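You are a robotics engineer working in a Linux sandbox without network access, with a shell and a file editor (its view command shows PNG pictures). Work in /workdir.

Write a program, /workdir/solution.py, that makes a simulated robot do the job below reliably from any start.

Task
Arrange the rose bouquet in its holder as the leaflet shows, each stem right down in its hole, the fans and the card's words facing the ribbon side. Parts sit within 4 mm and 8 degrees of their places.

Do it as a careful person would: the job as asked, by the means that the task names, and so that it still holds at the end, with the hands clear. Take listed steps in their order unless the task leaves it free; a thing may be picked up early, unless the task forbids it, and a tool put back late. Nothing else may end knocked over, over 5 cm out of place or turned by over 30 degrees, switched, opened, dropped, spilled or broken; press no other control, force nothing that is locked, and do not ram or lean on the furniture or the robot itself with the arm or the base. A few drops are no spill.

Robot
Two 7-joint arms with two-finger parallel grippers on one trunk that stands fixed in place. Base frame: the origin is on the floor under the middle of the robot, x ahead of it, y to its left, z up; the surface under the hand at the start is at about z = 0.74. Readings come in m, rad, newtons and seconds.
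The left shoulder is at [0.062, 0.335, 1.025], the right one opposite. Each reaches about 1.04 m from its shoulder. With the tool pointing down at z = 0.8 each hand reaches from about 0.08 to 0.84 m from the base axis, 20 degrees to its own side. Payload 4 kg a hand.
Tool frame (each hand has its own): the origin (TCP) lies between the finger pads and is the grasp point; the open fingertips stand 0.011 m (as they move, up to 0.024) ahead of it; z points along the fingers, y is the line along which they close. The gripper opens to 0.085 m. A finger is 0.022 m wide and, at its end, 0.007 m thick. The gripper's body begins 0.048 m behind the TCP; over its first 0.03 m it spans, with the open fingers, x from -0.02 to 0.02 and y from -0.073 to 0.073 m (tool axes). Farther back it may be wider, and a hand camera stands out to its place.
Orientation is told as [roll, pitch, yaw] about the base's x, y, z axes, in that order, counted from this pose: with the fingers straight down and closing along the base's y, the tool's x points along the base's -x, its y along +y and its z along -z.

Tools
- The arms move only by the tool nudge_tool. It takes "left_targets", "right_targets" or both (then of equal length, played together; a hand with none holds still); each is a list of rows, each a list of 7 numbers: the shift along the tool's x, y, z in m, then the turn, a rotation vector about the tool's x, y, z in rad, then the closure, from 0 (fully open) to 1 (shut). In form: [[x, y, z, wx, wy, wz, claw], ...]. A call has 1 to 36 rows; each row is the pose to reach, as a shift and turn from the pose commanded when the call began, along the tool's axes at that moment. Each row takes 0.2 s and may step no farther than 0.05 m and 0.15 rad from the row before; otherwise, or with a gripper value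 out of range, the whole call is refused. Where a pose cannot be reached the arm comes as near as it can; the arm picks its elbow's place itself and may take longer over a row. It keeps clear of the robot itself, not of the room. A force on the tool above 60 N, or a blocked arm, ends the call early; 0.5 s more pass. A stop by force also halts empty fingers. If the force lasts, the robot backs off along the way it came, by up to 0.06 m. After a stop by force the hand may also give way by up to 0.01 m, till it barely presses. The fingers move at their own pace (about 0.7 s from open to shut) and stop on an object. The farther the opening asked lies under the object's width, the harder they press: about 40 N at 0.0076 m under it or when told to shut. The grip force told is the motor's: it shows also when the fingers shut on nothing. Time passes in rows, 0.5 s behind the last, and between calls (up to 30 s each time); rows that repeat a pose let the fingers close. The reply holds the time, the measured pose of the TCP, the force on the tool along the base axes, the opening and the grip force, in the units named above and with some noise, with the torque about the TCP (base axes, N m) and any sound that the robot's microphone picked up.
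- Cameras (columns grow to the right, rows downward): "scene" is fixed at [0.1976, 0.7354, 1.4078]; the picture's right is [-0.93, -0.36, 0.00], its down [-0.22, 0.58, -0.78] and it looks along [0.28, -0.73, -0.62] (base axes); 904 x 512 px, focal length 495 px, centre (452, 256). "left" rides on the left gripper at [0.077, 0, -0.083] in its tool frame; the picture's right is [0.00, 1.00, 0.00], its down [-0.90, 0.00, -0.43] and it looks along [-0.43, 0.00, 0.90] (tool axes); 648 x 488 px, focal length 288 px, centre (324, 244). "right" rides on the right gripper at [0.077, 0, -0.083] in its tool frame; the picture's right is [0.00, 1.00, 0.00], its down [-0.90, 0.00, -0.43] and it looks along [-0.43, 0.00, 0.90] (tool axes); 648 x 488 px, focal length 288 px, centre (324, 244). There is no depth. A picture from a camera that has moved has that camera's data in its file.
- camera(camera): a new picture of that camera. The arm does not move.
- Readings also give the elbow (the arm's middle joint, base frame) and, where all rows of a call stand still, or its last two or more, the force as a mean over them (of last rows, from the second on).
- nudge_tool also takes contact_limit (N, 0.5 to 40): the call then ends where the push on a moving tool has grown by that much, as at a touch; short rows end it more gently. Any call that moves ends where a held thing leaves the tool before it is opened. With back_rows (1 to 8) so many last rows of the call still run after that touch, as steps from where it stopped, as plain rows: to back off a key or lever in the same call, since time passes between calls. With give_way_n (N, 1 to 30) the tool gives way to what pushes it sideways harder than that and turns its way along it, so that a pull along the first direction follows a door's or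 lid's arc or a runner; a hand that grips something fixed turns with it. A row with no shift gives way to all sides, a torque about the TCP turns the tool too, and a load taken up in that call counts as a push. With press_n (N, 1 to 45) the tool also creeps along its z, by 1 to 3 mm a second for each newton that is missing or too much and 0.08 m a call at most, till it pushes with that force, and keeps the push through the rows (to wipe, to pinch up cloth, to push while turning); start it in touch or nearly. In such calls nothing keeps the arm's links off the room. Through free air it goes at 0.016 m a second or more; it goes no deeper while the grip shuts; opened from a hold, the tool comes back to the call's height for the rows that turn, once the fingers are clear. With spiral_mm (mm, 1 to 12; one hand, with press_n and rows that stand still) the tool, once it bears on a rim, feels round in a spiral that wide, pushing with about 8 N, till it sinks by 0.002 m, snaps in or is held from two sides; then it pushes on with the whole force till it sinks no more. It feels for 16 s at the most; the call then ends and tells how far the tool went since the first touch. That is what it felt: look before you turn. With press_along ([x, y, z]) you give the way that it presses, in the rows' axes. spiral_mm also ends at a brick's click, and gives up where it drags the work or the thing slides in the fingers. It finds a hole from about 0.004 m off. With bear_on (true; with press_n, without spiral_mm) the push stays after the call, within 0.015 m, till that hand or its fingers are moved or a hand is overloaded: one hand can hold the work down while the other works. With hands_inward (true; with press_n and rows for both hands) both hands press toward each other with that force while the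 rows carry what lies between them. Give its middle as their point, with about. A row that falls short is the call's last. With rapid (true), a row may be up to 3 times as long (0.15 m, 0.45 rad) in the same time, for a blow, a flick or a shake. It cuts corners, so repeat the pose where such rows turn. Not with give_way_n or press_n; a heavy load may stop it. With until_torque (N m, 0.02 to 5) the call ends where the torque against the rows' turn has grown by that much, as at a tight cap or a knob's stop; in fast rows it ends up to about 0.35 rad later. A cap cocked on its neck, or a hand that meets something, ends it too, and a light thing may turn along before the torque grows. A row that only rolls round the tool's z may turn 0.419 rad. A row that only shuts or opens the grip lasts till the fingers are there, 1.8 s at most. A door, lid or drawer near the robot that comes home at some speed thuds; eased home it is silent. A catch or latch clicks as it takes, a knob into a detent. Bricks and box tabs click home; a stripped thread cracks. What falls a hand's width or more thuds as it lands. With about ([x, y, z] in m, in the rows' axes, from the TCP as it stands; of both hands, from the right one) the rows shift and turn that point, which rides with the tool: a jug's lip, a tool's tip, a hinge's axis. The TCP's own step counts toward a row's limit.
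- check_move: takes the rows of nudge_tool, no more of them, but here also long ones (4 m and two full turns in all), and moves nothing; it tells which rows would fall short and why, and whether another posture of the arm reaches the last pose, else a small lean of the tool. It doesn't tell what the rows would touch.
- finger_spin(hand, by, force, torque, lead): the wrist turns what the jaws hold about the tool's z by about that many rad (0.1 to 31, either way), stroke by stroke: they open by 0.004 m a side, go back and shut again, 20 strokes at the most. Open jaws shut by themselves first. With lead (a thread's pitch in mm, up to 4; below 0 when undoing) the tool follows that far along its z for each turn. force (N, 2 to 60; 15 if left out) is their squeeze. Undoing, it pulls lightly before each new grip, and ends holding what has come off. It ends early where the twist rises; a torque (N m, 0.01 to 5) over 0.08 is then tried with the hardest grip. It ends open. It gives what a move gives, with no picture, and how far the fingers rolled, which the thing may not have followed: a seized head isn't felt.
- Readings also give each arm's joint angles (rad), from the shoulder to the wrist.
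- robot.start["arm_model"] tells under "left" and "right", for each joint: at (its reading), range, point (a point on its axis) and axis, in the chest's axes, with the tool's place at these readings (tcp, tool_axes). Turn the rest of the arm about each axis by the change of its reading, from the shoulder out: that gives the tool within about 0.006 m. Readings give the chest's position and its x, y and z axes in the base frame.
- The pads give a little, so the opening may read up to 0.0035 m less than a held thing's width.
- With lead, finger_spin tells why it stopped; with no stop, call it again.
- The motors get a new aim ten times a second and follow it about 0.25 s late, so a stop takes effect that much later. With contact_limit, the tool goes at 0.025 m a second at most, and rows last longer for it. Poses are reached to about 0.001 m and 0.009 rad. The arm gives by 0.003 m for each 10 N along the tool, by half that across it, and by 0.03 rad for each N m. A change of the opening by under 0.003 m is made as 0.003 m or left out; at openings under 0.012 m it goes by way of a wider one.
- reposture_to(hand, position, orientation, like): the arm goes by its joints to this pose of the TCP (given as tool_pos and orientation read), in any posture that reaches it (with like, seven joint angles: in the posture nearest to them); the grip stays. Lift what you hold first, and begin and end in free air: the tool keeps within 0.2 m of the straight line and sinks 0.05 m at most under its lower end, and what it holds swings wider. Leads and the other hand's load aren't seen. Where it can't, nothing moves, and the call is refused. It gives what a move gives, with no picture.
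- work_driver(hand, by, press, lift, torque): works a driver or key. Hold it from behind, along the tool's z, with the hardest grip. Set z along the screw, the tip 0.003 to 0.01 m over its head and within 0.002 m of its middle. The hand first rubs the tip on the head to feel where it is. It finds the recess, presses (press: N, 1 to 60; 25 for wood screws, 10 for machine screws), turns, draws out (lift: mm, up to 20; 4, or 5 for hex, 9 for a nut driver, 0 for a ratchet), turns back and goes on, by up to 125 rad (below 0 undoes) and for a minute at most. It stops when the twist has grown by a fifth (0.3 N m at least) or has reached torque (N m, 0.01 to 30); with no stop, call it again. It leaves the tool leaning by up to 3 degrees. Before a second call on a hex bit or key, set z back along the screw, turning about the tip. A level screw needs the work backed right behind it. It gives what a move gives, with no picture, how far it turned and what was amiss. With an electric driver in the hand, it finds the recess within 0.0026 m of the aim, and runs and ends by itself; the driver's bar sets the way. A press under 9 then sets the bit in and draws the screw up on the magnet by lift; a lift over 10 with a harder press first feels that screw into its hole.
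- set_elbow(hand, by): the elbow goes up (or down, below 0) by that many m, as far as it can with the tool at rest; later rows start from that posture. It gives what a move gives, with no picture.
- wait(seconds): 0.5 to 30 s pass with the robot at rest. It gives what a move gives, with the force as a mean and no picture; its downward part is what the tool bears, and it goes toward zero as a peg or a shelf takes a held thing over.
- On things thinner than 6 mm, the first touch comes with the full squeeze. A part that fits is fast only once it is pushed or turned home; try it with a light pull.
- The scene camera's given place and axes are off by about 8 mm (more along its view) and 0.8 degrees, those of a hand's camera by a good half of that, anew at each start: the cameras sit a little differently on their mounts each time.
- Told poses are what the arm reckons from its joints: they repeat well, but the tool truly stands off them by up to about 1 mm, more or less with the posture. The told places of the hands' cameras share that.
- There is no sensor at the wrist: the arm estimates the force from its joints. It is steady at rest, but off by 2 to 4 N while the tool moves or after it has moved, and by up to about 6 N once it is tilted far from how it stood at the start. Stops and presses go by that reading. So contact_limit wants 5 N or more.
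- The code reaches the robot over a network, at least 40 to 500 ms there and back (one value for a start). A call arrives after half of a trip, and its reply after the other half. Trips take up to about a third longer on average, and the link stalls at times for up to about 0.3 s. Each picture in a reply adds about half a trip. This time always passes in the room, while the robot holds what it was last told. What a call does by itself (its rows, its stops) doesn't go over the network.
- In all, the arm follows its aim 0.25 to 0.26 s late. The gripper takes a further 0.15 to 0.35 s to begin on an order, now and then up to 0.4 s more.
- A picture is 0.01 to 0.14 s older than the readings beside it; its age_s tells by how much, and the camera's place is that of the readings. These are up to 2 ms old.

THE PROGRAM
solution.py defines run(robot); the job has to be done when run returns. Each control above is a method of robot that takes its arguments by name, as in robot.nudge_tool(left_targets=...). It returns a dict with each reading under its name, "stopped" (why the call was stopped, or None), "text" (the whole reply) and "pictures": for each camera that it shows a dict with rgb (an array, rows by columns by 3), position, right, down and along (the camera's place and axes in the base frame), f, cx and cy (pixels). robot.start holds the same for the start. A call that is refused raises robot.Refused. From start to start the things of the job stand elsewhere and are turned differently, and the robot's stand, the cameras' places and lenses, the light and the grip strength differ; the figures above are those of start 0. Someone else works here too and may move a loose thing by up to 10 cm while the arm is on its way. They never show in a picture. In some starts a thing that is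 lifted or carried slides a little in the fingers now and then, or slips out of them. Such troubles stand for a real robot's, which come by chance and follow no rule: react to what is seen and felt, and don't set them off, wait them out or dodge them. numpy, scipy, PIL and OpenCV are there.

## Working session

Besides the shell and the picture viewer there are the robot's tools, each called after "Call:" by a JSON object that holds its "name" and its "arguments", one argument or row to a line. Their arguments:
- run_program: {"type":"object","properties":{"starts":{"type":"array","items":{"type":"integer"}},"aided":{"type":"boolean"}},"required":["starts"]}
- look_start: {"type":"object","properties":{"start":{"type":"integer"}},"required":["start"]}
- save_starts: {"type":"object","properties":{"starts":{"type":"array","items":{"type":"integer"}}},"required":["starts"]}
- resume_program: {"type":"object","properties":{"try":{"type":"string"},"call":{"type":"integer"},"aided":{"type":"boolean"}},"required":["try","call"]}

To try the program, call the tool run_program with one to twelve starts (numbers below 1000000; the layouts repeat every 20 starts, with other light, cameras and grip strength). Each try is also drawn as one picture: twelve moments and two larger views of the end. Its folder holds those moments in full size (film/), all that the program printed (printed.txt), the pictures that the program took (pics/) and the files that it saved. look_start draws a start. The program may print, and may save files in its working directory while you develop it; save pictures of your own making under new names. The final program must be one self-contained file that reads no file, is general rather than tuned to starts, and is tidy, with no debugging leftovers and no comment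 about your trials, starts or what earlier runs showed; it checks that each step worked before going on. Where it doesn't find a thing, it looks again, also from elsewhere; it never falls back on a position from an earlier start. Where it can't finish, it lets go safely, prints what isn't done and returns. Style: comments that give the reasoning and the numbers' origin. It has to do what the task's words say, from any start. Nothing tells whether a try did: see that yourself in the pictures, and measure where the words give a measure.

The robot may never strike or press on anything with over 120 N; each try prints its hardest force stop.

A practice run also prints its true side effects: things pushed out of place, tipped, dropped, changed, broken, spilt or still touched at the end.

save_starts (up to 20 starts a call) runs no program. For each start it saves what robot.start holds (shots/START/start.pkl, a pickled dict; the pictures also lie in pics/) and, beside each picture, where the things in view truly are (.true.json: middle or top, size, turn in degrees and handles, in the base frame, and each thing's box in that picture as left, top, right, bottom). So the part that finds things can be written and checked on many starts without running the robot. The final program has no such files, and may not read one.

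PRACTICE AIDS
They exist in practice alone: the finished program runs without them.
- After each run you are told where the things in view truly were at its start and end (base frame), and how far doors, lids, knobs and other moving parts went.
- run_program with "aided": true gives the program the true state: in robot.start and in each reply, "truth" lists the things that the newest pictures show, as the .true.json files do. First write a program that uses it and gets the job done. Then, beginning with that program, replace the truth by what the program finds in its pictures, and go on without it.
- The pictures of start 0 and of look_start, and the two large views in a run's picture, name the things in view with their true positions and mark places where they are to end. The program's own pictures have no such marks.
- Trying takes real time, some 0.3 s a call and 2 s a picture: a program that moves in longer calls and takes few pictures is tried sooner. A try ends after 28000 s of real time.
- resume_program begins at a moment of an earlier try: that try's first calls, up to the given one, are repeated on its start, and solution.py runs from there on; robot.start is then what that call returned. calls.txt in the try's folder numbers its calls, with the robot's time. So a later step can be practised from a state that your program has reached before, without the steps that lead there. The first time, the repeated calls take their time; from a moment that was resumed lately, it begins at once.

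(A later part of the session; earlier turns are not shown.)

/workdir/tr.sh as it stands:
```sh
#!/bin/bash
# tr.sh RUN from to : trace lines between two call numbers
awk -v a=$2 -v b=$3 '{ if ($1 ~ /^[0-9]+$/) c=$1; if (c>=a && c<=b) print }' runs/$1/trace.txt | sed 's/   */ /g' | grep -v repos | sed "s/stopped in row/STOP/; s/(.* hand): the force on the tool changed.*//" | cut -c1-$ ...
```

View /workdir/runs/019_start44/film.png

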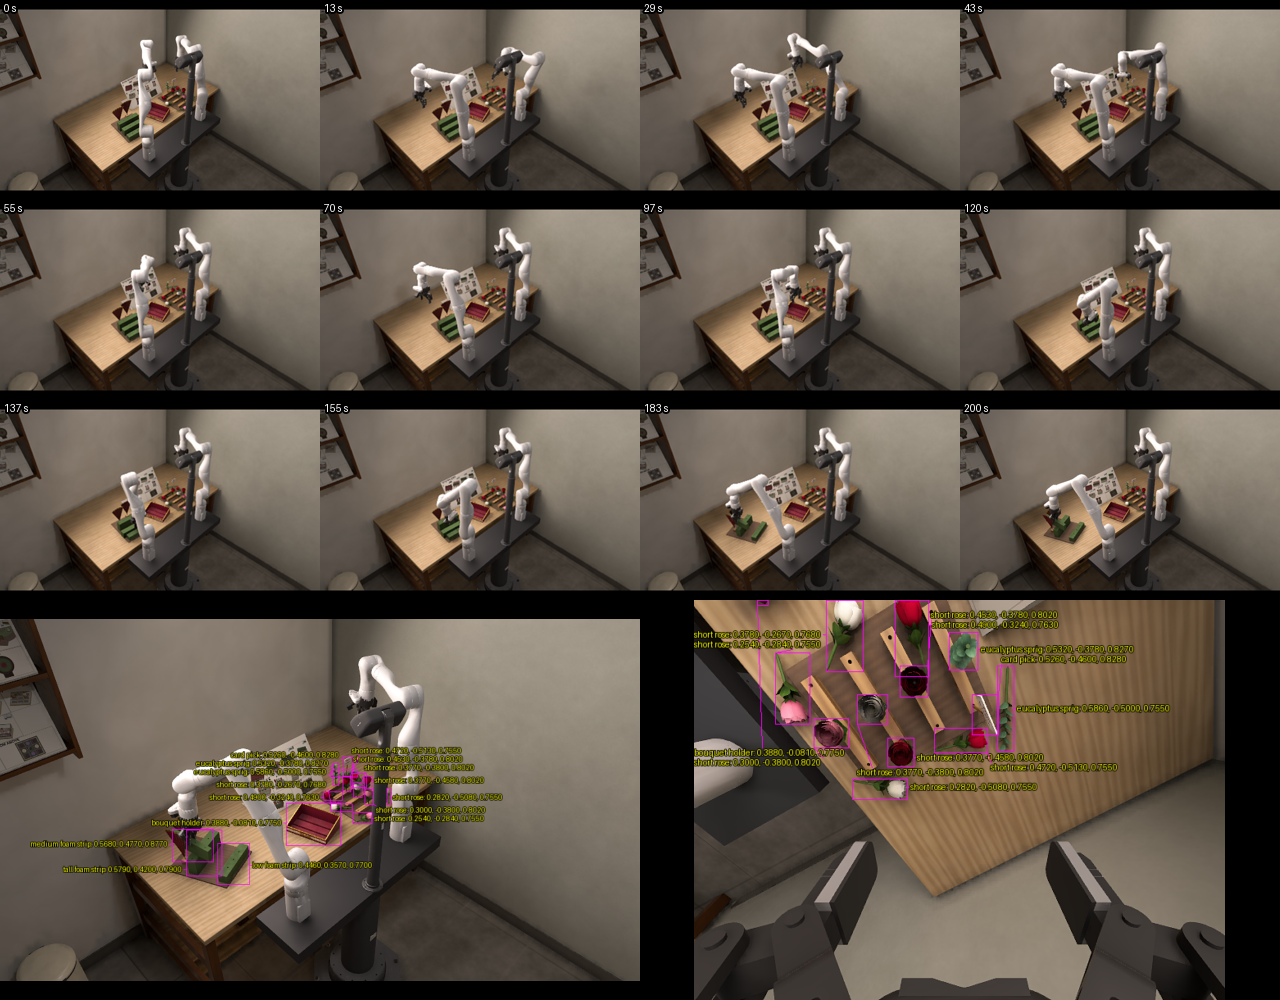

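```bash
cd /workdir && ./tr.sh 019_start31 60 135 200 | grep -v 'NEW .* r@\|NEW white\|NEW pink'; echo; ./tr.sh 019_start31 1020 1460 200 | grep -v 'NEW .* r@\|NEW white\|NEW pink' | cut -c1-190
```

```text
 66 82.5 > take_stock pics [8, 12, 15, 18, 21, 24, 27, 30, 33, 36, 39, 42, 45, 48, 51, 54, 57, 60, 63, 66]
 66 82.5 < take_stock 16 loose
 NEW tall @[0.44 0.43 0.79] t0 s0.85 err[ 1. 0.5 -0.1] tt0
 NEW mediu@[0.368 0.444 0.78 ] t0 s0.89 err[ 0.5 1.3 -0.3] tt0
 NEW low s@[0.272 0.438 0.77 ] t0 s0.95 err[ 0.9 0.9 -0.5] tt0
 NEW fan@[0.513 0.47 0.843] t2 s0.89
 NEW fan@[0.527 0.357 0.843] t2 s0.88
 NEW card@[ 0.379 -0.098 0.828] t3 s0.35
 NEW eucal@[ 0.522 -0.066 0.763] t93 s0.93 err[-2.8 1.2 -0.3] tt92
 NEW eucal@[ 0.504 -0.408 0.753] t93 s0.90 err[ 0.7 -2.6 -1.6] tt92
 66 82.5 > choose 1
 66 82.5 < choose left low s@[0.272 0.438 0.77 ] t0 s0.95 err[ 0.9 0.9 -0.5] tt0 slant -15 w0.044 cost 0.5 -> low strip [1.2s]
 66 82.5 > inspect left
 76 114.5 < follow holder moved False 0.75 pics [69, 72, 76] [0.1s]
 76 114.5 < measure_holes holde@[0.374 0.091 0.775] t0 s0.58 err[0.4 0.1 0. ] tt0 15:[ 0.1 -0. ] 16:[-0.1 -0. ] [0.1s]
 76 114.5 > look_closely left low s@[0.272 0.438 0.77 ] t0 s0.95 err[ 0.9 0.9 -0.5] tt0
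 86 131.5 > take_stock pics [79, 83, 86]
 86 131.5 < take_stock 17 loose
 NEW mediu@[0.367 0.444 0.78 ] t0 s0.89 err[ 0.3 1.1 -0.1] tt0
 NEW low s@[0.272 0.438 0.77 ] t0 s0.91 err[ 0.7 0.8 -0.4] tt0
 86 131.5 > choose 1
 86 131.5 < choose left low s@[0.272 0.438 0.77 ] t0 s0.91 err[ 0.7 0.8 -0.4] tt0 slant -15 w0.044 cost 0.5 -> low strip [1.1s]
 86 131.5 > pick low strip [0.2718 0.4404 0.8014]
 87 135.3 l nudge [0.2852 0.4396 0.9565] F [-1.5 0.1 -0.6] w54.4 g0 
 91 140.5 < still_there True 1.00 low s@[0.272 0.438 0.77 ] t0 s0.91 err[ 0.7 0.8 -0.4] tt0 [0.1s]
 92 144.4 l nudge 6.0 [0.2713 0.4437 0.8132] F [-1. -1.9 0.3] w54.4 g0 
 93 146.8 l nudge 6.0 [0.2725 0.4405 0.8014] F [ 0.6 -1.2 0.7] w54.4 g0 
 95 150.5 l nudge [0.2717 0.4408 0.8017] F [-0.4 -2.2 0.5] w25.0 g41 
 97 154.3 < gauge_strip tip [15. 0. 15.8] tilt [23. 0.] low s@[0.272 0.431 0.858] t23 s0.00 err[-0.2 -5.6 17.5] tt1 [0.2s]
 97 154.3 PRINT the low strip can't be set in as it is held
 97 154.3 > lay_down 
 100 162.2 l nudge 6.0 [0.3768 0.7348 0.8234] F [ 0.1 -2.3 -1.6] w25.0 g41 STOP 3 
 100 162.2 > let_go off [ 1. 0.5 49.9] mm
 101 164.2 l nudge [0.3768 0.7346 0.8234] F [ 0.2 -2.2 -1.5] w49.9 g0 
 102 167.2 < lay_down low s@[0.381 0.721 0.762] t0 s1.00 [1.7s]
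 102 167.2 > choose 1
 102 167.2 < choose left low s@[0.381 0.721 0.762] t0 s1.00 slant 0 w0.044 cost 0.2 -> low strip [1.0s]
 102 167.2 > look_closely left low s@[0.381 0.721 0.762] t0 s1.00
 111 182.4 > take_stock pics [105, 108, 111]
 111 182.4 < take_stock 17 loose
 NEW low s@[0.385 0.715 0.762] t0 s0.91 err[ 1.2 1. -0.2] tt0 [0.1s]
 111 182.4 > choose 1
 111 182.4 < choose left low s@[0.385 0.715 0.762] t0 s0.91 err[ 1.2 1. -0.2] tt0 slant 0 w0.044 cost 0.2 -> low strip [1.1s]
 111 182.4 > pick low strip [0.3852 0.715 0.7915]
 112 185.4 l nudge [0.3912 0.667 0.9391] F [-0.5 -0.2 -1.2] w54.1 g0 
 116 190.1 < still_there True 1.00 low s@[0.385 0.715 0.762] t0 s0.91 err[ 1.2 1. -0.2] tt0 [0.1s]
 117 194.0 l nudge 6.0 [0.3853 0.7156 0.8035] F [ 1. -1.1 1.9] w54.1 g0 
 118 196.3 l nudge 6.0 [0.3855 0.7144 0.7918] F [ 0.3 -1.5 0.7] w54.1 g0 
 120 199.8 l nudge [0.3857 0.7145 0.7928] F [ 1. -2. 0.8] w24.3 g44 
 122 203.6 < gauge_strip tip [ 2.5 0. -5.9] tilt [-1.9 0. ] low s@[0.386 0.711 0.826] t2 s0.00 err[ 1.3 -3.5 -4.6] tt0 [0.1s]
 122 203.6 > seat low strip goal [0.3699 0.0343 0.79 ]
 126 213.3 < follow holder moved False 0.53 pics [126] [0.0s]
 127 213.3 < gauge_strip tip [ 0.5 0. -4.3] tilt [-1.4 0. ] low s@[0.371 0.034 0.91 ] t0 s0.00 err[-1.8 0.3 -2.9] tt2 [0.2s]
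 128 220.4 l nudge 6.0 [0.3709 0.0343 0.8453] F [ 0.1 -1.8 0.6] w24.3 g44 
 129 221.6 l nudge 6.0 [0.3704 0.0331 0.8466] F [ 1. -0.5 0.2] w24.3 g44 
 131 226.9 l nudge 6.0 [0.3691 0.0342 0.8303] F [-0.3 -1.5 -0.1] w25.0 g44 STOP 17 
 133 228.7 < gauge_strip tip [-1.4 0. -1.5] tilt [0.4 0. ] low s@[0.372 0.034 0.815] t2 s0.00 err[ 0.9 0.1 -0.2] tt2 [0.2s]
 135 234.8 l nudge 6.0 [0.3704 0.0344 0.8242] F [-1.6 -1. 0.3] w24.3 g45 

1020 2048.2 r nudge 6.0 [ 0.445 -0.5016 0.7899] F [ 2.3 -1.7 1.7] w17.3 g43 
1021 2051.4 r nudge 6.0 [ 0.4452 -0.5028 0.7704] F [ 1.1 -1.6 1.6] w17.3 g44 
1021 2051.4 > let_go off [ 0.2 -0.4 -1.9] mm
1022 2053.1 r nudge [ 0.4453 -0.503 0.7706] F [ 1.2 -1.5 1.8] w34.9 g0 
1023 2056.3 < lay_down eucal@[ 0.445 -0.508 0.755] t90 s1.00 err[-62.4 -53.4 0. ] tt92 [6.4s]
1023 2056.3 > choose 1
1023 2056.3 < choose right eucal@[ 0.445 -0.508 0.755] t90 s1.00 err[-62.4 -53.4 0. ] tt92 slant -50 w0.029 cost 2.2 -> eucalyptus sprig in hole 1 of the back row [3.2s]
1023 2056.3 > look_closely right eucal@[ 0.445 -0.508 0.755] t90 s1.00 err[-62.4 -53.4 0. ] tt92
1037 2081.2 > take_stock pics [1027, 1030, 1033, 1037]
1037 2081.2 < take_stock 4 loose
 eucal@[ 0.433 -0.505 0.754] t93 s0.90 err[-0.2 2.7 -1.2] tt92 [0.1s]
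1037 2081.2 > choose 1
1037 2081.2 < choose right eucal@[ 0.433 -0.505 0.754] t93 s0.90 err[-0.2 2.7 -1.2] tt92 slant 60 w0.029 cost 3.0 -> eucalyptus sprig in hole 1 of the back row [1.6s]
1037 2081.2 > pick eucalyptus sprig [ 0.4307 -0.4283 0.7691]
1038 2085.2 r nudge [ 0.4456 -0.5086 0.9203] F [ 0.1 -0.2 0.3] w38.7 g0 
1044 2094.6 < still_there True 0.90 eucal@[ 0.433 -0.505 0.754] t93 s0.90 err[-0.2 2.7 -1.2] tt92 [0.1s]
1045 2098.4 r nudge 6.0 [ 0.4305 -0.4222 0.7786] F [ 3.6 -1. 1.2] w38.7 g0 
1046 2100.8 r nudge 6.0 [ 0.4309 -0.4282 0.7695] F [ 3.5 -0.9 2.7] w38.7 g0 
1048 2103.7 r nudge [ 0.431 -0.4282 0.7696] F [ 3.7 -0.9 2.8] w22.4 g43 
1049 2107.5 > gauge_stem 
1062 2132.6 < find_held 0.92 pics [1056, 1058, 1060, 1062] [0.1s]
1062 2132.6 < gauge_stem tip [ 0.1 16.5 -0.5] tilt [ 0. -6.2] eucal@[ 0.387 -0.354 0.911] t60 s0.00 err[-0.3 -1.1 -0.6] tt60 [0.7s]
1062 2132.6 > seat eucalyptus sprig in hole 1 of the back row goal [0.2874 0.1401 0.794 ]
1070 2151.2 < follow holder moved False 0.08 pics [1070] [0.2s]
1071 2153.4 r nudge 6.0 [0.3031 0.1298 1.0686] F [-1.2 -0.5 -2.9] w0.0 g35 STOP 5 (right hand): the held thing left the tool; the comma
1072 2155.2 ! SETBACK seat the eucalyptus sprig in hole 1 of the back row did not go down
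1072 2155.2 PRINT the eucalyptus sprig in hole 1 of the back row did not go down
1073 2156.4 r wait [0.3031 0.1295 1.0882] F [-1.9 -0.3 -2.8] w0.0 g36 
1074 2157.7 r wait [0.3031 0.1295 1.0882] F [-2. -0.3 -2.6] w0.0 g36 
1075 2159.0 r wait [0.3031 0.1295 1.0882] F [-2. -0.4 -2.8] w0.0 g35 
1075 2159.0 > survey_table 
1137 2229.0 < follow rack moved False 0.87 pics [1078, 1081, 1084, 1087, 1090, 1094, 1097, 1100, 1103, 1106, 1109, 1112, 1115, 1118, 1121, 1124, 1128, 1131, 1134, 1137] [0.1s]
1137 2229.0 < follow holder moved False 0.32 pics [1078, 1081, 1084, 1087, 1090, 1094, 1097, 1100, 1103, 1106, 1109, 1112, 1115, 1118, 1121, 1124, 1128, 1131, 1134, 1137] [0.4s]
1137 2229.0 > take_stock pics [1078, 1081, 1084, 1087, 1090, 1094, 1097, 1100, 1103, 1106, 1109, 1112, 1115, 1118, 1121, 1124, 1128, 1131, 1134, 1137]
1137 2229.0 < take_stock 4 loose
 fan@[0.515 0.471 0.843] t3 s0.83
 fan@[0.526 0.356 0.843] t2 s0.94
 card@[ 0.525 -0.258 0.828] t4 s0.96 err[ 0.2 1.3 -0.2] tt4
 NEW eucal@[0.224 0.306 0.748] t77 s0.95 err[ 1.8 7.8 -7.3] tt84 [1.7s]
1137 2229.0 > choose 1
1137 2229.0 < choose left eucal@[0.224 0.306 0.748] t77 s0.95 err[ 1.8 7.8 -7.3] tt84 slant 30 w0.029 cost 1.4 -> eucalyptus sprig in hole 1 of the back row [2.1s]
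1137 2229.0 > inspect left
1146 2247.6 < follow holder moved False 0.22 pics [1140, 1143, 1146] [0.4s]
1146 2247.6 < measure_holes holde@[0.375 0.091 0.775] t0 s0.58 err[ 0.5 0.3 -0. ] tt0 12:[-0. 0.7] 14:[-0.2 1. ] 15:[-0.1 0. ] 16:[ 0.1 -0. ] [0.1s]
1146 2247.6 > look_closely left eucal@[0.224 0.306 0.748] t77 s0.95 err[ 1.8 7.8 -7.3] tt84
1155 2264.2 > take_stock pics [1149, 1152, 1155]
1155 2264.2 < take_stock 4 loose
 eucal@[0.224 0.3 0.753] t85 s0.87 err[ 2.1 1.7 -1.8] tt84 [0.1s]
1155 2264.2 > choose 1
1155 2264.2 < choose left eucal@[0.224 0.3 0.753] t85 s0.87 err[ 2.1 1.7 -1.8] tt84 slant 40 w0.029 cost 1.8 -> eucalyptus sprig in hole 1 of the back row [1.9s]
1155 2264.2 > pick eucalyptus sprig [0.2617 0.3676 0.7721]
1156 2268.6 l nudge [0.2551 0.2511 0.9007] F [-1.9 -0.6 -1. ] w39.0 g0 
1162 2277.4 < still_there True 1.00 eucal@[0.224 0.3 0.753] t85 s0.87 err[ 2.1 1.7 -1.8] tt84 [0.1s]
1163 2281.2 l nudge 6.0 [0.265 0.3755 0.7813] F [-1.4 -1.6 1.2] w39.0 g0 
1164 2283.6 l nudge 6.0 [0.2618 0.3674 0.7717] F [-0.8 -0.3 1.6] w39.0 g0 
1166 2286.8 l nudge [0.2613 0.3673 0.7728] F [-1.9 1.2 4.6] w22.7 g44 
1167 2287.8 l nudge [0.2616 0.3672 0.783 ] F [-0.3 -0.3 1.7] w0.0 g35 STOP 3 (left hand): the held thing left the tool; the comman
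1168 2289.1 l wait [0.2615 0.3671 0.7829] F [-0.2 -0.2 1.6] w0.0 g34 
1169 2290.4 l wait [0.2615 0.3671 0.7829] F [-0.2 -0.2 1.7] w0.0 g34 
1170 2291.6 l wait [0.2615 0.3671 0.7829] F [-0.2 -0.2 1.6] w0.0 g34 
1170 2291.6 ! SETBACK pick the eucalyptus sprig is no longer in the left hand
1170 2291.6 PRINT the eucalyptus sprig is no longer in the left hand
1171 2292.9 l wait [0.2615 0.3671 0.7829] F [-0.2 -0.2 1.6] w0.0 g34 
1172 2294.2 l wait [0.2615 0.3671 0.7829] F [-0.2 -0.2 1.6] w0.0 g34 
1173 2295.4 l wait [0.2615 0.3671 0.7829] F [-0.2 -0.2 1.6] w0.0 g34 
1173 2295.4 > survey_table 
1238 2372.0 < follow rack moved False 0.88 pics [1176, 1179, 1182, 1185, 1188, 1191, 1194, 1198, 1201, 1204, 1209, 1212, 1217, 1220, 1223, 1226, 1229, 1232, 1235, 1238] [0.1s]
1238 2372.0 < follow holder moved False 0.33 pics [1176, 1179, 1182, 1185, 1188, 1191, 1194, 1198, 1201, 1204, 1209, 1212, 1217, 1220, 1223, 1226, 1229, 1232, 1235, 1238] [0.3s]
1238 2372.0 > take_stock pics [1176, 1179, 1182, 1185, 1188, 1191, 1194, 1198, 1201, 1204, 1209, 1212, 1217, 1220, 1223, 1226, 1229, 1232, 1235, 1238]
1238 2372.0 < take_stock 4 loose
 fan@[0.511 0.473 0.843] t3 s0.75
 fan@[0.529 0.356 0.843] t1 s0.90
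 card@[ 0.525 -0.258 0.828] t4 s0.96 err[-0.1 1.3 -0.2] tt4
 NEW eucal@[0.268 0.256 0.753] t94 s0.94 err[-0.1 0.9 -1.6] tt92 [1.6s]
1238 2372.0 > choose 1
1238 2372.0 < choose left eucal@[0.268 0.256 0.753] t94 s0.94 err[-0.1 0.9 -1.6] tt92 slant -115 w0.0047 cost 3.2 -> LAY [1.1s]
1238 2372.0 > look_closely left eucal@[0.268 0.256 0.753] t94 s0.94 err[-0.1 0.9 -1.6] tt92
1250 2394.0 > take_stock pics [1241, 1244, 1247, 1250]
1250 2394.0 < take_stock 4 loose
 eucal@[0.27 0.255 0.755] t92 s0.91 err[ 2.2 -0.4 0.2] tt92 [0.1s]
1250 2394.0 > choose 1
1250 2394.0 < choose left eucal@[0.27 0.255 0.755] t92 s0.91 err[ 2.2 -0.4 0.2] tt92 slant -115 w0.029 cost 3.0 -> LAY [1.3s]
1250 2394.0 > pick eucalyptus sprig [0.219 0.2702 0.7707]
1251 2397.9 l nudge [0.2584 0.2268 0.9156] F [ 0.6 2. -2.6] w38.7 g0 
1255 2403.2 < still_there True 0.82 eucal@[0.27 0.255 0.755] t92 s0.91 err[ 2.2 -0.4 0.2] tt92 [0.1s]
1256 2407.3 l nudge 6.0 [0.2233 0.2685 0.7817] F [-0.5 -0.3 1.2] w38.7 g0 
1257 2409.7 l nudge 6.0 [0.2184 0.2701 0.7703] F [-1.6 -0.4 -1.5] w38.7 g0 
1259 2412.8 l nudge [0.2185 0.27 0.7705] F [-1.6 -0.4 -0.2] w22.7 g44 
1260 2416.6 > lay_down 
1263 2426.9 l nudge 6.0 [0.3945 0.6869 0.7928] F [-0.6 0. -1. ] w22.4 g44 
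1264 2430.3 l nudge 6.0 [0.3949 0.6877 0.7723] F [ 0.6 -0.9 -0.4] w22.4 g44 
1264 2430.3 > let_go off [ 0.2 0.1 -2.2] mm
1265 2432.1 l nudge [0.3949 0.6877 0.7723] F [ 0.6 -0.9 -0.3] w34.6 g0 
1266 2435.3 < lay_down eucal@[0.441 0.662 0.755] t90 s1.00 [3.3s]
1266 2435.3 > choose 1
1266 2435.3 < choose left eucal@[0.441 0.662 0.755] t90 s1.00 slant -30 w0.029 cost 2.0 -> eucalyptus sprig in hole 1 of the back row [1.7s]
1266 2435.3 > inspect left
1275 2453.2 < follow holder moved False 0.19 pics [1269, 1272, 1275] [0.5s]
1275 2453.2 < measure_holes holde@[0.374 0.091 0.775] t0 s0.58 err[ 0.5 0.2 -0. ] tt0 12:[0.2 1.1] 14:[0.1 1. ] 15:[-0.1 -0. ] 16:[ 0.1 -0. ] [0.1s]
1275 2453.2 > look_closely left eucal@[0.441 0.662 0.755] t90 s1.00 err[4.7 8.6 0. ] tt92
1289 2478.8 > take_stock pics [1278, 1281, 1284, 1289]
1289 2478.8 < take_stock 4 loose
 eucal@[0.436 0.655 0.755] t92 s0.90 err[-0.5 1.8 0.3] tt92 [0.1s]
1289 2478.8 > choose 1
1289 2478.8 < choose left eucal@[0.436 0.655 0.755] t92 s0.90 err[-0.5 1.8 0.3] tt92 slant -60 w0.029 cost 2.8 -> eucalyptus sprig in hole 1 of the back row [1.7s]
1289 2478.8 > pick eucalyptus sprig [0.374 0.7006 0.7721]
1290 2482.9 l nudge [0.4678 0.6444 0.9177] F [-1.5 0.7 -1.7] w38.4 g0 
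1294 2487.2 < still_there True 0.94 eucal@[0.436 0.655 0.755] t92 s0.90 err[-0.5 1.8 0.3] tt92 [0.1s]
1295 2491.1 l nudge 6.0 [0.3684 0.7037 0.7818] F [-2.2 -0.1 -0.1] w38.4 g0 
1296 2493.4 l nudge 6.0 [0.3737 0.7008 0.7728] F [-1.6 0.1 0. ] w38.4 g0 
1298 2496.4 l nudge [0.3748 0.7019 0.7756] F [-0.5 -1.2 6.3] w13.1 g44 
1299 2500.2 > gauge_stem 
1314 2529.3 < find_held -0.00 pics [1308, 1310, 1312, 1314] [0.1s]
1314 2529.3 ! SETBACK gauge_stem the stem of the eucalyptus sprig is not to be seen in the hand
1314 2529.3 PRINT the stem of the eucalyptus sprig is not to be seen in the hand
1314 2529.3 > gauge_stem 
1326 2545.9 < find_held 0.59 pics [1320, 1322, 1324, 1326] [0.1s]
1326 2545.9 < gauge_stem tip [ 3.9 -29. 8.3] tilt [4.4 6.1] eucal@[0.45 0.155 1.021] t65 s0.00 err[ 6.1 -4.4 -3.9] tt60 [0.6s]
1326 2545.9 > seat eucalyptus sprig in hole 1 of the back row goal [0.2882 0.1401 0.794 ]
1331 2554.7 < follow holder moved False 0.00 pics [1331] [0.1s]
1332 2561.1 l nudge 6.0 [0.3231 0.1532 0.9842] F [-1.6 -1.7 1.4] w12.8 g44 
1333 2562.2 l nudge 6.0 [0.3226 0.1523 0.9845] F [-0.6 -2.9 1.9] w12.8 g43 
1335 2567.6 l nudge 6.0 [0.3225 0.1522 0.9647] F [-2. -2.5 1.3] w12.8 g44 
1336 2569.8 l nudge 8.0 [0.3229 0.1527 0.9572] F [-2.2 -1.8 2.4] w12.8 g44 STOP 7 
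1337 2572.3 l nudge 12.0 [0.3224 0.1529 0.9545] F [-3.4 -0.4 1.2] w12.8 g44 STOP 8 
1338 2573.4 > let_go off [-0.4 -0.6 15.1] mm
1339 2575.2 l nudge [0.3236 0.1516 0.9557] F [-1. -1.7 0.3] w35.2 g0 
1340 2578.2 > choose 1
1340 2578.2 < choose right card@[ 0.525 -0.258 0.828] t4 s0.96 err[-0.1 1.3 -0.2] tt4 slant 0 w0.002 cost 0.1 -> card in hole 3 of the back row [0.3s]
1340 2578.2 > inspect right
1352 2598.6 < follow holder moved False 0.17 pics [1345, 1348, 1352] [0.4s]
1352 2598.6 < measure_holes holde@[0.374 0.091 0.775] t0 s0.58 err[ 0.2 0.2 -0. ] tt0 14:[1. 0.3] 15:[0.3 0. ] 16:[-0.3 0. ] [0.1s]
1352 2598.6 > look_closely right card@[ 0.525 -0.258 0.828] t4 s0.96 err[-0.1 1.3 -0.2] tt4
1362 2615.3 < follow rack moved False 0.73 pics [1355, 1358, 1362] [0.0s]
1362 2615.3 > take_stock pics [1355, 1358, 1362]
1362 2615.3 < take_stock 3 loose
 card@[ 0.525 -0.258 0.828] t4 s0.91 err[-0.1 1.1 -0.2] tt4 [0.1s]
1362 2615.3 > choose 1
1362 2615.3 < choose right card@[ 0.525 -0.258 0.828] t4 s0.91 err[-0.1 1.1 -0.2] tt4 slant 0 w0.002 cost 0.1 -> card in hole 3 of the back row [0.3s]
1362 2615.3 > pick card [ 0.5189 -0.2597 0.908 ]
1363 2618.0 r nudge [ 0.5329 -0.274 1.0515] F [-0.6 -0.3 -1.1] w16.0 g0 
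1367 2621.7 < still_there True 0.64 card@[ 0.525 -0.258 0.828] t4 s0.91 err[-0.1 1.1 -0.2] tt4 [0.1s]
1368 2625.5 r nudge 6.0 [ 0.5178 -0.2598 0.9202] F [ 0.8 -1.7 1.5] w16.0 g0 
1369 2627.9 r nudge 6.0 [ 0.5186 -0.2595 0.9081] F [ 0.7 -0.9 1.7] w16.0 g0 
1371 2630.8 r nudge [ 0.5187 -0.2595 0.9083] F [ 0.7 -0.8 1.6] w1.9 g37 
1372 2634.8 > gauge_stem 
1384 2654.7 < find_held 0.93 pics [1378, 1380, 1382, 1384] [0.1s]
1384 2654.7 < gauge_stem tip [2. 0.2 0.6] tilt [-0.6 -0.2] card@[ 0.437 -0.207 0.951] t1 s0.00 err[ 0.2 -0.1 0.9] tt1 [0.7s]
1384 2654.7 > seat card in hole 3 of the back row goal [0.3784 0.1324 0.794 ]
1391 2667.2 < follow holder moved False 0.14 pics [1391] [0.2s]
1392 2673.6 r nudge 6.0 [0.3783 0.133 0.9969] F [ 0.4 -0.8 1.6] w1.9 g37 
1393 2674.8 r nudge 6.0 [0.3778 0.1326 0.9974] F [ 0.9 -0.7 1.6] w1.9 g38 
1395 2680.2 r nudge 6.0 [0.3791 0.1326 0.9785] F [ 0.3 -1.6 0.2] w1.9 g37 
1396 2685.3 r nudge 8.0 [0.3783 0.1333 0.9481] F [ 1.2 -0.4 1.9] w1.9 g38 STOP 22 
1397 2686.5 > let_go off [-0. 0.3 -5.3] mm
1398 2688.3 r nudge [0.3781 0.1329 0.9482] F [ 1.1 -0.6 0. ] w12.8 g0 
1399 2691.3 > choose 2
1399 2691.3 < choose left fan@[0.511 0.473 0.843] t3 s0.75 slant 0 w0.004 cost 0.4 -> fan in socket 2 [0.4s]
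1399 2691.3 > inspect left
1411 2710.8 < follow holder moved False 0.22 pics [1404, 1407, 1411] [0.4s]
1411 2710.8 < measure_holes holde@[0.375 0.091 0.775] t0 s0.58 err[ 0.6 0.3 -0. ] tt0 15:[0.1 0. ] 16:[-0.1 0. ] [0.1s]
1411 2710.8 > look_closely left fan@[0.511 0.473 0.843] t3 s0.75
1421 2727.5 > take_stock pics [1414, 1417, 1421]
1421 2727.5 < take_stock 2 loose
 fan@[0.509 0.469 0.843] t1 s0.74 [0.1s]
1421 2727.5 > choose 2
1421 2727.5 < choose left fan@[0.509 0.469 0.843] t1 s0.74 slant 0 w0.004 cost 0.4 -> fan in socket 2 [0.3s]
1421 2727.5 > pick fan [0.5083 0.4709 0.9375]
1422 2730.1 l nudge [0.5149 0.4937 1.042 ] F [-1.7 -1.2 0.6] w16.3 g0 
1429 2741.1 < still_there True 0.51 fan@[0.509 0.469 0.843] t1 s0.74 [0.1s]
1430 2745.2 l nudge 6.0 [0.5082 0.4709 0.9487] F [-0.9 -0.9 -0.7] w16.3 g0 
1431 2747.6 l nudge 6.0 [0.5079 0.4707 0.9378] F [-0.6 -0.1 0.6] w16.3 g0 
1433 2750.5 l nudge [0.5091 0.4707 0.938 ] F [ 1.1 -0.6 0.9] w3.8 g39 
1434 2754.5 > gauge_stem 
1446 2774.0 < find_held 0.93 pics [1440, 1442, 1444, 1446] [0.1s]
1446 2774.0 < gauge_stem tip [ 0. 1.2 -1.5] tilt [-0.8 -0.2] fan@[0.445 0.35 0.989] t1 s0.00 [1.1s]
1446 2774.0 > seat fan in socket 2 goal [0.4462 0.1609 0.78 ]
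1451 2784.4 < follow holder moved False 0.07 pics [1451] [0.2s]
1452 2791.8 l nudge 6.0 [0.4492 0.1613 1.0082] F [-1.3 0.2 -2.2] w3.8 g39 
1453 2792.9 l nudge 6.0 [0.4488 0.1601 1.0086] F [-1. 1.1 -2.8] w3.8 g39 
1455 2798.3 l nudge 6.0 [0.4484 0.1595 0.9895] F [-0.3 -0.5 -1.4] w3.8 g40 
1456 2802.6 l nudge 8.0 [0.4484 0.16 0.9648] F [-0.4 0.6 -0.4] w3.8 g40 STOP 18 
1457 2803.8 > let_go off [ 0.1 -0.1 -4.9] mm
1458 2805.5 l nudge [0.4488 0.16 0.966 ] F [-0.5 0.4 -1.1] w12.8 g0 
1459 2808.7 > choose 1
1459 2808.7 < choose None [0.8s]
1459 2808.7 PRINT no part for the fan in socket 1 can be gripped
1459 2808.7 > survey_table 
```

View /workdir/runs/019_start31/film.png

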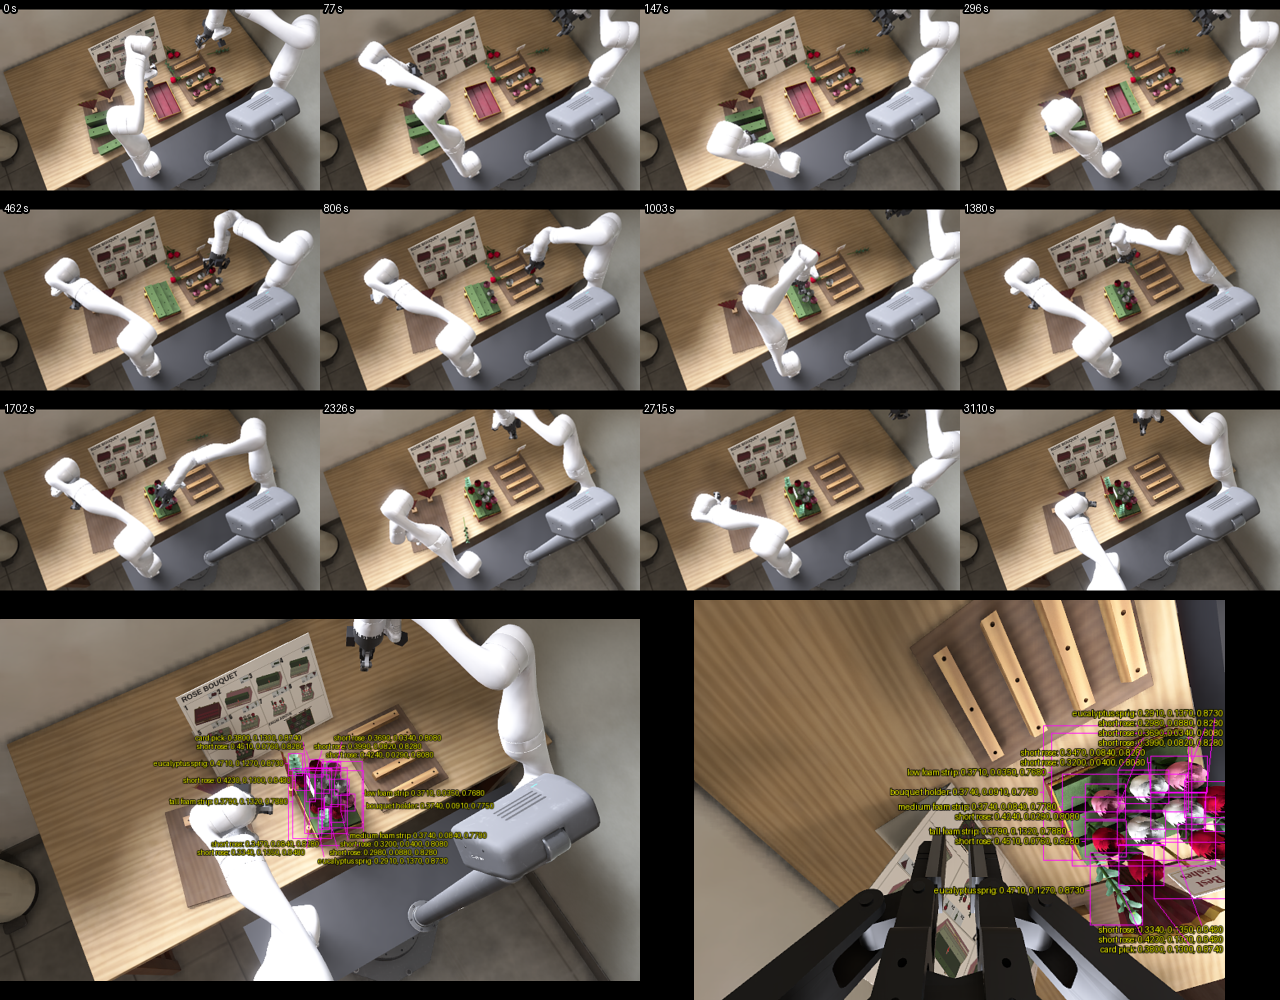

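```bash
cd /workdir && cat off.py t7.py t4.py t5.py; cat pics.py ed.py
```

```text
import os; os.environ['OPENBLAS_NUM_THREADS']='1'
import pickle,sys,time,json,glob,subprocess
subprocess.run([sys.executable,'/workdir/build.py','lib'])
from lib import *
from mont import mont
np.set_printoptions(precision=4,suppress=True,linewidth=170)
class FakeRobot:
    def __init__(s,k=0): s.start=pickle.load(open(f'/workdir/shots/{k%20}/start.pkl','rb'))
def load(k,tags=None,recal=False):
    f=sorted(glob.glob(f'/workdir/runs/0[01][9012]_start{k}/log.pkl'))[-1]
    L=pickle.load(open(f,'rb')); cell=Cell(FakeRobot(k)); V={}
    T=[]
    for l in L:
        v=View(l['pic'],getattr(cell,l['side']),[x.at(l['tool']) for x in finger_solids(l['width'])+HAND_SOLIDS[:1]]); V.setdefault(l['tag'],[]).append(v)
        for t in l['truth']:
            if not any(o['name']==t['name'] and np.abs(np.subtract(o['centre'],t['centre'])).max()<0.006 for o in T): T.append(t)
    c=f.replace('log.pkl','mount.pkl')
    if recal or not os.path.exists(c):
        n=(calibrate(cell.left,V['L']+V['HL']),calibrate(cell.right,V['R']+V['HR']+V['R2'])) if k<20 else (calibrate(cell.left,V['L']),calibrate(cell.right,V['R']))
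        print('matches',n)
        pickle.dump((cell.left.mount,cell.right.mount),open(c,'wb'))
    cell.left.mount,cell.right.mount=pickle.load(open(c,'rb'))
    balance(cell.left,V['L']);balance(cell.right,V['R'])
    return cell,V,T
def bgr(a): return np.ascontiguousarray(a[...,::-1])

def draw(v,things,scale=1,marks=True):
    im=cv2.resize(bgr(v.rgb),None,fx=scale,fy=scale,interpolation=cv2.INTER_CUBIC)
    for t in things:
        for c,w,p in t.kind.marks:
            for u in (v.project(carry(t.place,p))+0.5)*scale-0.5:
                if abs(u).max()<5000: cv2.circle(im,tuple(np.round(u*16).astype(int)),12,(255,255,0) if w>0 else (255,0,255),-1,cv2.LINE_AA,4)
    return im
from t4 import *
def stream(f):
    out=[]
    with open(f,'rb') as h:
        while True:
            try: out.append(pickle.load(h))
            except Exception: return out
if __name__=='__main__':
    L=stream('runs/016_start28/log.pkl')
    st=[l for l in L if l['what']=='choose'][-1]['state']
    print(st['furn'][0])
    ims=[]
    for k in (8,0,3,5):
        s=pickle.load(open(f'shots/{k}/start.pkl','rb')); ims.append(bgr(s['pictures']['scene']['rgb']))
    cv2.imwrite('tmp/a.png',np.vstack([np.hstack(ims[:2]),np.hstack(ims[2:])]))
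from off import *
KINDS={k.name:k for k in (RED,PINK,WHITE,EUCALYPTUS,CARD,FAN,LOW,MEDIUM,TALL,HOLDER,RACK,LEAFLET,TABLE_TOP)}
def setup(k):
    cell=Cell(FakeRobot(k)); sc=cell.scene
    F=[Thing(KINDS[n],p,s,st) for n,p,s,st in pickle.load(open(f'/workdir/tmp/found{k}.pkl','rb'))]
    sc.table,sc.leaflet,sc.rack,sc.holder=F[:4]; sc.loose=F[4:]
    sc.stands=[FAN_STAND.at(t.place) for t in sc.loose if t.kind is FAN]
    return cell,sc
def slant(g): return round(np.arctan2(-g.place[0,2],-g.place[2,2])/DEG)
def setq(arm,q):
    T=arm.forward(q)[0][0]; r=arm.readings; s=arm.side
    r[s+'_joint angles']=np.array(q); r[s+'_tool_pos']=T[:3,3]; r[s+'_orientation']=Rotation.from_matrix(T[:3,:3]@TOOL_AT_REST).as_euler('xyz')
def after(arm,v): setq(arm,arm.converge(shifted(v.tool,v.way_out)[None],arm.converge(v.tool[None],v.posture,10)[0],10)[0][0])
def play(cell,sc,routes=True):
    pl=Planner(cell); out=[]; ids={p:i for i,p in enumerate(sc.loose)}
    for a in (cell.left,cell.right): setq(a,cell.resting_posture(a)); a.follow=(lambda w,a=a:setq(a,w[-1]))
    def go(arm,q,what,**k):
        if routes and not cell.reach(arm,q,**k): out.append('!'+what)
        setq(arm,q)
    for it in range(40):
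        if not sc.open_slots(): break
        step=sc.open_slots()[0].step; slots=[s for s in sc.open_slots() if s.step==step]
        parts=[p for p in sc.loose if any(s.kind is p.kind for s in slots)]
        plan=pl.choose(parts,slots)
        if plan:
            slot,part,arm=plan.slot,plan.part,plan.arm
            if plan.cost>2.0 or slot not in sc.slots: out.append(f"{'' if slot in sc.slots else '~' if part in parts else '~~'}{part.kind.name[:2]}{ids[part]}{'' if part.standing or part.kind in STRIPS else '_'}{'s' if plan.grip.width==STEM else ''}{arm.side[0].upper()}{slant(plan.grip)}:{plan.cost:.1f}")
            arm.readings[arm.side+'_gripper_width']=plan.grip.opening
            go(arm,plan.pick.posture,'pick'); sc.loose.remove(part); arm.load,arm.grip,arm.hold=part,plan.grip,inverse(plan.grip.place); after(arm,plan.pick)
            arm.readings[arm.side+'_gripper_width']=plan.grip.width
            if slot:
                if slot.depth and routes:
                    try:
                        tools,q,lk=pl.station(arm,cell.other(arm),0); go(arm,q,'st'); go(cell.other(arm),lk,'watch',make_way=False)
                    except Setback: out.append('!station')
                v=pl.seats(arm,slot,[arm.grip],[arm.hold])[arm.grip]; new=Thing(part.kind,v.tool@arm.hold,1,True)
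            else: v,new=pl.bed(arm,part.middle)
            go(arm,v.posture,'seat' if slot else 'bed'); after(arm,v); arm.load=None
            if slot in sc.slots: slot.part=new
            else: new.laid=part.laid+1; ids[new]=ids[part]; sc.loose.append(new)
        else:
            slot=slots[0]; part=next((p for p in parts if p.kind is slot.kind),None)
            if part is None: out.append('MISS')
            else:
                gs=[g for g in part.kind.grips if g.final]
                out.append(f"**{part.kind.name[:2]}{ids[part]}"+str([(len(pl.picks(a,part,gs)),len(pl.picks(a,part,part.kind.grips)),len(pl.seats(a,slot,gs,[inverse(g.place) for g in gs]))) for a in (cell.left,cell.right)]).replace(' ',''))
                sc.loose.remove(part)
            slot.part=Thing(slot.kind,sc.goal(slot),1,True)
    return out
if __name__=='__main__':
  for k in map(int,sys.argv[1:]):
    t0=time.process_time(); print(k,' '.join(play(*setup(k))),round(time.process_time()-t0),flush=True)
from t4 import *
def top(sc,extra=[],x0=0.25,x1=0.8,y0=-0.65,y1=0.5,S=830):
    im=np.full((int((x1-x0)*S),int((y1-y0)*S),3),255,np.uint8)
    col={'red':(0,0,220),'pin':(200,120,255),'whi':(170,170,170),'euc':(0,160,0),'fan':(60,0,120),'car':(0,200,200)}
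    items=[(s,col.get(t.kind.name[:3],(120,160,190))) for t in [sc.rack,sc.holder,sc.leaflet]+sc.parts() for s in t.solids()]+[(s,(255,0,0)) for s in extra]
    for s,c in sorted(items,key=lambda i:i[0].skin(0.05)[:,2].max()):
        p=s.skin(0.005 if s.is_round else 0.1); u=np.c_[(y1-p[:,1])*S,(x1-p[:,0])*S].astype(np.int32); h=cv2.convexHull(u)
        cv2.fillConvexPoly(im,h,c); cv2.polylines(im,[h],True,(0,0,0))
    for i,t in enumerate(sc.loose):
        if not t.standing and t.kind not in STRIPS: cv2.putText(im,f'{i}:{(t.middle[2]-TABLE)*1e3:.0f}',(int((y1-t.middle[1])*S),int((x1-t.middle[0])*S)),0,0.45,(255,0,0),1)
    return im
if __name__=='__main__':
    ims=[top(setup(k)[1]) for k in map(int,sys.argv[1:])]
    cv2.imwrite('tmp/a.png',np.vstack([np.hstack(ims[i:i+2]) for i in range(0,len(ims),2)]))
"""pics.py RUN call... [-c x0,y0,x1,y1] [-n cols] [-s scale]: montage of the pictures of these calls -> tmp/a.png"""
import sys,glob,cv2,numpy as np
a=sys.argv[1:]; opt={}
for f in ('-c','-n','-s'):
    if f in a: i=a.index(f); opt[f]=a[i+1]; del a[i:i+2]
ims=[]
run=a[0]
for c in a[1:]:
    if 'start' in c: run=c; continue
    calls=[l.split() for l in open(f'/workdir/runs/{run}/calls.txt')]
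    n=sum(1 for l in calls if l[0].isdigit() and int(l[0])<=int(c) and 'camera' in l)
    fs=[f for f in sorted(glob.glob(f'/workdir/runs/{run}/pics/*.png')) if not f.split('/')[-1].startswith('000')]
    im=cv2.imread(fs[n-1])
    if '-c' in opt: x0,y0,x1,y1=map(int,opt['-c'].split(',')); im=im[y0:y1,x0:x1]
    s=float(opt.get('-s',1)); im=cv2.resize(im,None,fx=s,fy=s,interpolation=cv2.INTER_CUBIC if s>1 else cv2.INTER_AREA)
    cv2.putText(im,c,(3,14),0,0.5,(0,255,255)); ims.append(im)
n=int(opt.get('-n',4)); ims+=[ims[0]*0]*(-len(ims)%n)
cv2.imwrite('/workdir/tmp/a.png',np.vstack([np.hstack(ims[i:i+n]) for i in range(0,len(ims),n)]))
def sub(f,a,b):
    f='/workdir/'+(f if '/' in f or f.endswith('.py') else 'src/'+[n for n in __import__('os').listdir('/workdir/src') if n[0]==f][0])
    s=open(f).read(); assert s.count(a)==1,(f,s.count(a),a); open(f,'w').write(s.replace(a,b))
def span(f,a,b,new):
    """replace from the start of a up to (not including) b; b=None: to the end"""
    f='/workdir/'+(f if '/' in f or f.endswith('.py') else 'src/'+[n for n in __import__('os').listdir('/workdir/src') if n[0]==f][0])
    s=open(f).read(); assert s.count(a)==1,(f,s.count(a),a); i=s.index(a); k=len(s) if b is None else s.index(b,i+1)
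    open(f,'w').write(s[:i]+new+s[k:])
```

```bash
cd /workdir && ./tr.sh 019_start33 85 112 170 | grep -v 'NEW .* r@\|NEW white\|NEW pink'; echo ...; ./tr.sh 019_start33 170 300 170 | grep -v 'r@\|white\|pink\|eucal\|fan@\|card@' | cut -c1-150 | head -70
```

```text
 86 131.3 > take_stock pics [80, 83, 86]
 86 131.3 < take_stock 17 loose
 NEW mediu@[0.42 0.332 0.779] t0 s0.87 err[ 0.5 -1. -1.4] tt0
 NEW low s@[0.348 0.345 0.769] t0 s0.91 err[-0.1 -0.8 -1.4] tt0 [0.1s]
 86 131.3 > choose 1
 86 131.3 < choose left low s@[0.348 0.345 0.769] t0 s0.91 err[-0.1 -0.8 -1.4] tt0 slant 0 w0.044 cost 0.6 -> low strip [0.8s]
 86 131.3 > pick low strip [0.3479 0.3452 0.7983]
 87 134.8 l nudge [0.3572 0.3626 0.9542] F [-0.7 -1.5 -1.5] w54.3 g0 
 91 138.2 < still_there True 0.99 low s@[0.348 0.345 0.769] t0 s0.91 err[-0.1 -0.8 -1.4] tt0 [0.1s]
 92 142.6 l nudge 6.0 [0.348 0.3456 0.8095] F [-0.9 -1.7 -1.2] w54.3 g0 
 93 145.0 l nudge 6.0 [0.3478 0.3455 0.7988] F [-0.5 -1.7 -1. ] w54.3 g0 
 95 148.5 l nudge [0.3484 0.3449 0.8 ] F [-0.7 -2.5 5. ] w25.3 g36 
 97 152.6 < gauge_strip tip [ 2.6 0. -5.5] tilt [-1.3 0. ] low s@[0.348 0.342 0.833] t2 s0.00 err[-0.3 -4.4 -4.8] tt0 [0.2s]
 97 152.6 > seat low strip goal [0.4089 0.0887 0.79 ]
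 100 157.1 < follow holder moved False 0.51 pics [100] [0.0s]
 101 157.1 < gauge_strip tip [ 0.3 0. -3.7] tilt [-1.1 0. ] low s@[0.411 0.089 0.868] t0 s0.00 err[-1.3 -1.2 -3.7] tt2 [0.2s]
 102 162.1 l nudge 6.0 [0.4087 0.0893 0.8452] F [-0.6 0.6 -2.2] w14.1 g1 STOP 16 (left hand): the held thing left the tool; the comma
 103 163.2 l nudge [0.4088 0.0893 0.8452] F [-0.4 0.2 -1.9] w0.0 g26 
 104 167.5 l nudge 6.0 [0.4093 0.0887 0.8264] F [-0.8 -1.6 -1.7] w0.0 g26 
 105 172.1 l nudge 8.0 [0.41 0.0881 0.8029] F [-0.8 0.2 2.1] w0.0 g26 STOP 19 
 106 173.4 l wait [0.4099 0.0881 0.803 ] F [0.3 0.7 2.2] w0.0 g26 
 107 174.7 l wait [0.4099 0.0881 0.803 ] F [0.3 0.7 2.3] w0.0 g26 
 108 176.0 l wait [0.4099 0.088 0.803 ] F [0.2 0.7 2.3] w0.0 g27 
 108 176.0 ! SETBACK seat the low strip is no longer in the left hand
 108 176.0 PRINT the low strip is no longer in the left hand
 109 177.4 l wait [0.4099 0.088 0.803 ] F [0.3 0.7 2.3] w0.0 g26 
 110 178.7 l wait [0.4099 0.088 0.803 ] F [0.2 0.7 2.2] w0.0 g26 
 111 180.0 l wait [0.4099 0.088 0.803 ] F [0.2 0.8 2.2] w0.0 g26 
 111 180.0 > survey_table 
...
 171 249.7 < follow rack moved False 0.86 pics [114, 117, 120, 123, 126, 129, 132, 135, 138, 141, 144, 147, 150, 153, 156, 159, 162, 165, 168, 171] [0
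 171 249.7 < follow holder moved False 0.41 pics [114, 117, 120, 123, 126, 129, 132, 135, 138, 141, 144, 147, 150, 153, 156, 159, 162, 165, 168, 171] 
 171 249.7 > take_stock pics [114, 117, 120, 123, 126, 129, 132, 135, 138, 141, 144, 147, 150, 153, 156, 159, 162, 165, 168, 171]
 171 249.7 < take_stock 17 loose
 NEW tall @[0.494 0.319 0.788] t0 s0.92 err[ 0.9 -0.9 -1.7] tt0
 NEW mediu@[0.421 0.332 0.778] t0 s0.96 err[ 1.1 -0.8 -1.7] tt0
 NEW low s@[0.411 0.088 0.766] t0 s0.65 err[ 1.1 -0.3 -1.9] tt0 [2.2s]
 171 249.7 > choose 1
 171 249.7 < choose right low s@[0.411 0.088 0.766] t0 s0.65 err[ 1.1 -0.3 -1.9] tt0 slant 0 w0.044 cost 1.7 -> low strip [2.0s]
 171 249.7 > inspect right
 183 276.4 < follow holder moved False 0.56 pics [174, 179, 183] [0.1s]
 183 276.4 < measure_holes holde@[0.429 0.034 0.775] t0 s0.58 err[ 0.6 -0.5 -0. ] tt0 15:[-0.2 0. ] 16:[0.2 0. ] [0.1s]
 183 276.4 > look_closely right low s@[0.411 0.088 0.766] t0 s0.65 err[ 1.1 -0.3 -1.9] tt0
 192 290.5 > take_stock pics [186, 189, 192]
 192 290.5 < take_stock 17 loose
 NEW low s@[0.411 0.088 0.768] t0 s0.83 err[ 1. 0.1 -0.2] tt0 [0.1s]
 192 290.5 > choose 1
 192 290.5 < choose left low s@[0.411 0.088 0.768] t0 s0.83 err[ 1. 0.1 -0.2] tt0 slant 0 w0.044 cost 0.9 -> low strip [1.1s]
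 192 290.5 > inspect left
 204 312.7 < follow holder moved False 0.55 pics [198, 201, 204] [0.1s]
 204 312.7 < measure_holes holde@[0.427 0.035 0.775] t0 s0.58 err[-0.7 -0.3 0. ] tt0 15:[0.3 0. ] 16:[-0.3 0. ] [0.1s]
 204 312.7 > look_closely left low s@[0.411 0.088 0.768] t0 s0.83 err[ 1. 0.1 -0.2] tt0
 214 330.9 > take_stock pics [207, 210, 214]
 214 330.9 < take_stock 17 loose
 NEW low s@[0.411 0.088 0.766] t0 s0.73 err[ 0.7 -0.5 -1.8] tt0 [0.1s]
 214 330.9 > choose 1
 214 330.9 < choose right low s@[0.411 0.088 0.766] t0 s0.73 err[ 0.7 -0.5 -1.8] tt0 slant 0 w0.044 cost 1.7 -> low strip [2.2s]
 214 330.9 > inspect right
 229 359.3 < follow holder moved False 0.55 pics [222, 225, 229] [0.1s]
 229 359.3 < measure_holes holde@[0.429 0.035 0.775] t0 s0.58 err[ 0.7 -0.4 0. ] tt0 15:[-0.2 0. ] 16:[0.2 0. ] [0.1s]
 229 359.3 > look_closely right low s@[0.411 0.088 0.766] t0 s0.73 err[ 0.7 -0.5 -1.8] tt0
 238 370.4 > take_stock pics [232, 235, 238]
 238 370.4 < take_stock 17 loose
 NEW low s@[0.411 0.088 0.768] t0 s0.84 err[ 1.1 -0. 0.1] tt0 [0.1s]
 238 370.4 > choose 1
 238 370.4 < choose left low s@[0.411 0.088 0.768] t0 s0.84 err[ 1.1 -0. 0.1] tt0 slant 0 w0.044 cost 0.9 -> low strip [1.1s]
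 238 370.4 > inspect left
 250 393.3 < follow holder moved False 0.54 pics [243, 246, 250] [0.1s]
 250 393.3 < measure_holes holde@[0.427 0.035 0.775] t0 s0.58 err[-0.7 -0.5 0. ] tt0 15:[0.4 0. ] 16:[-0.4 0. ] [0.1s]
 250 393.3 > look_closely left low s@[0.411 0.088 0.768] t0 s0.84 err[ 1.1 -0. 0.1] tt0
 259 408.1 > take_stock pics [253, 256, 259]
 259 408.1 < take_stock 17 loose
 NEW low s@[0.411 0.088 0.766] t0 s0.71 err[ 0.7 -0.5 -1.6] tt0 [0.1s]
 259 408.1 > choose 1
 259 408.1 < choose right low s@[0.411 0.088 0.766] t0 s0.71 err[ 0.7 -0.5 -1.6] tt0 slant 0 w0.044 cost 1.5 -> low strip [2.0s]
 259 408.1 > inspect right
 271 432.2 < follow holder moved False 0.57 pics [265, 268, 271] [0.1s]
 271 432.2 < measure_holes holde@[0.428 0.034 0.775] t0 s0.58 err[-0.3 -0.8 0. ] tt0 15:[-0.8 0.3] [0.1s]
 271 432.2 > look_closely right low s@[0.411 0.088 0.766] t0 s0.71 err[ 0.7 -0.5 -1.6] tt0
 280 443.3 > take_stock pics [274, 277, 280]
 280 443.3 < take_stock 17 loose
 NEW low s@[0.411 0.088 0.768] t0 s0.84 err[1.2 0.1 0.1] tt0 [0.1s]
 280 443.3 > choose 1
 280 443.3 < choose left low s@[0.411 0.088 0.768] t0 s0.84 err[1.2 0.1 0.1] tt0 slant 0 w0.044 cost 0.9 -> low strip [1.0s]
 280 443.3 > inspect left
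 295 472.2 < follow holder moved False 0.56 pics [288, 291, 295] [0.1s]
 295 472.2 < measure_holes holde@[0.428 0.035 0.775] t0 s0.58 err[-0.5 -0.1 0. ] tt0 15:[0.4 0. ] 16:[-0.4 0. ] [0.1s]
 295 472.2 > look_closely left low s@[0.411 0.088 0.768] t0 s0.84 err[1.2 0.1 0.1] tt0
```

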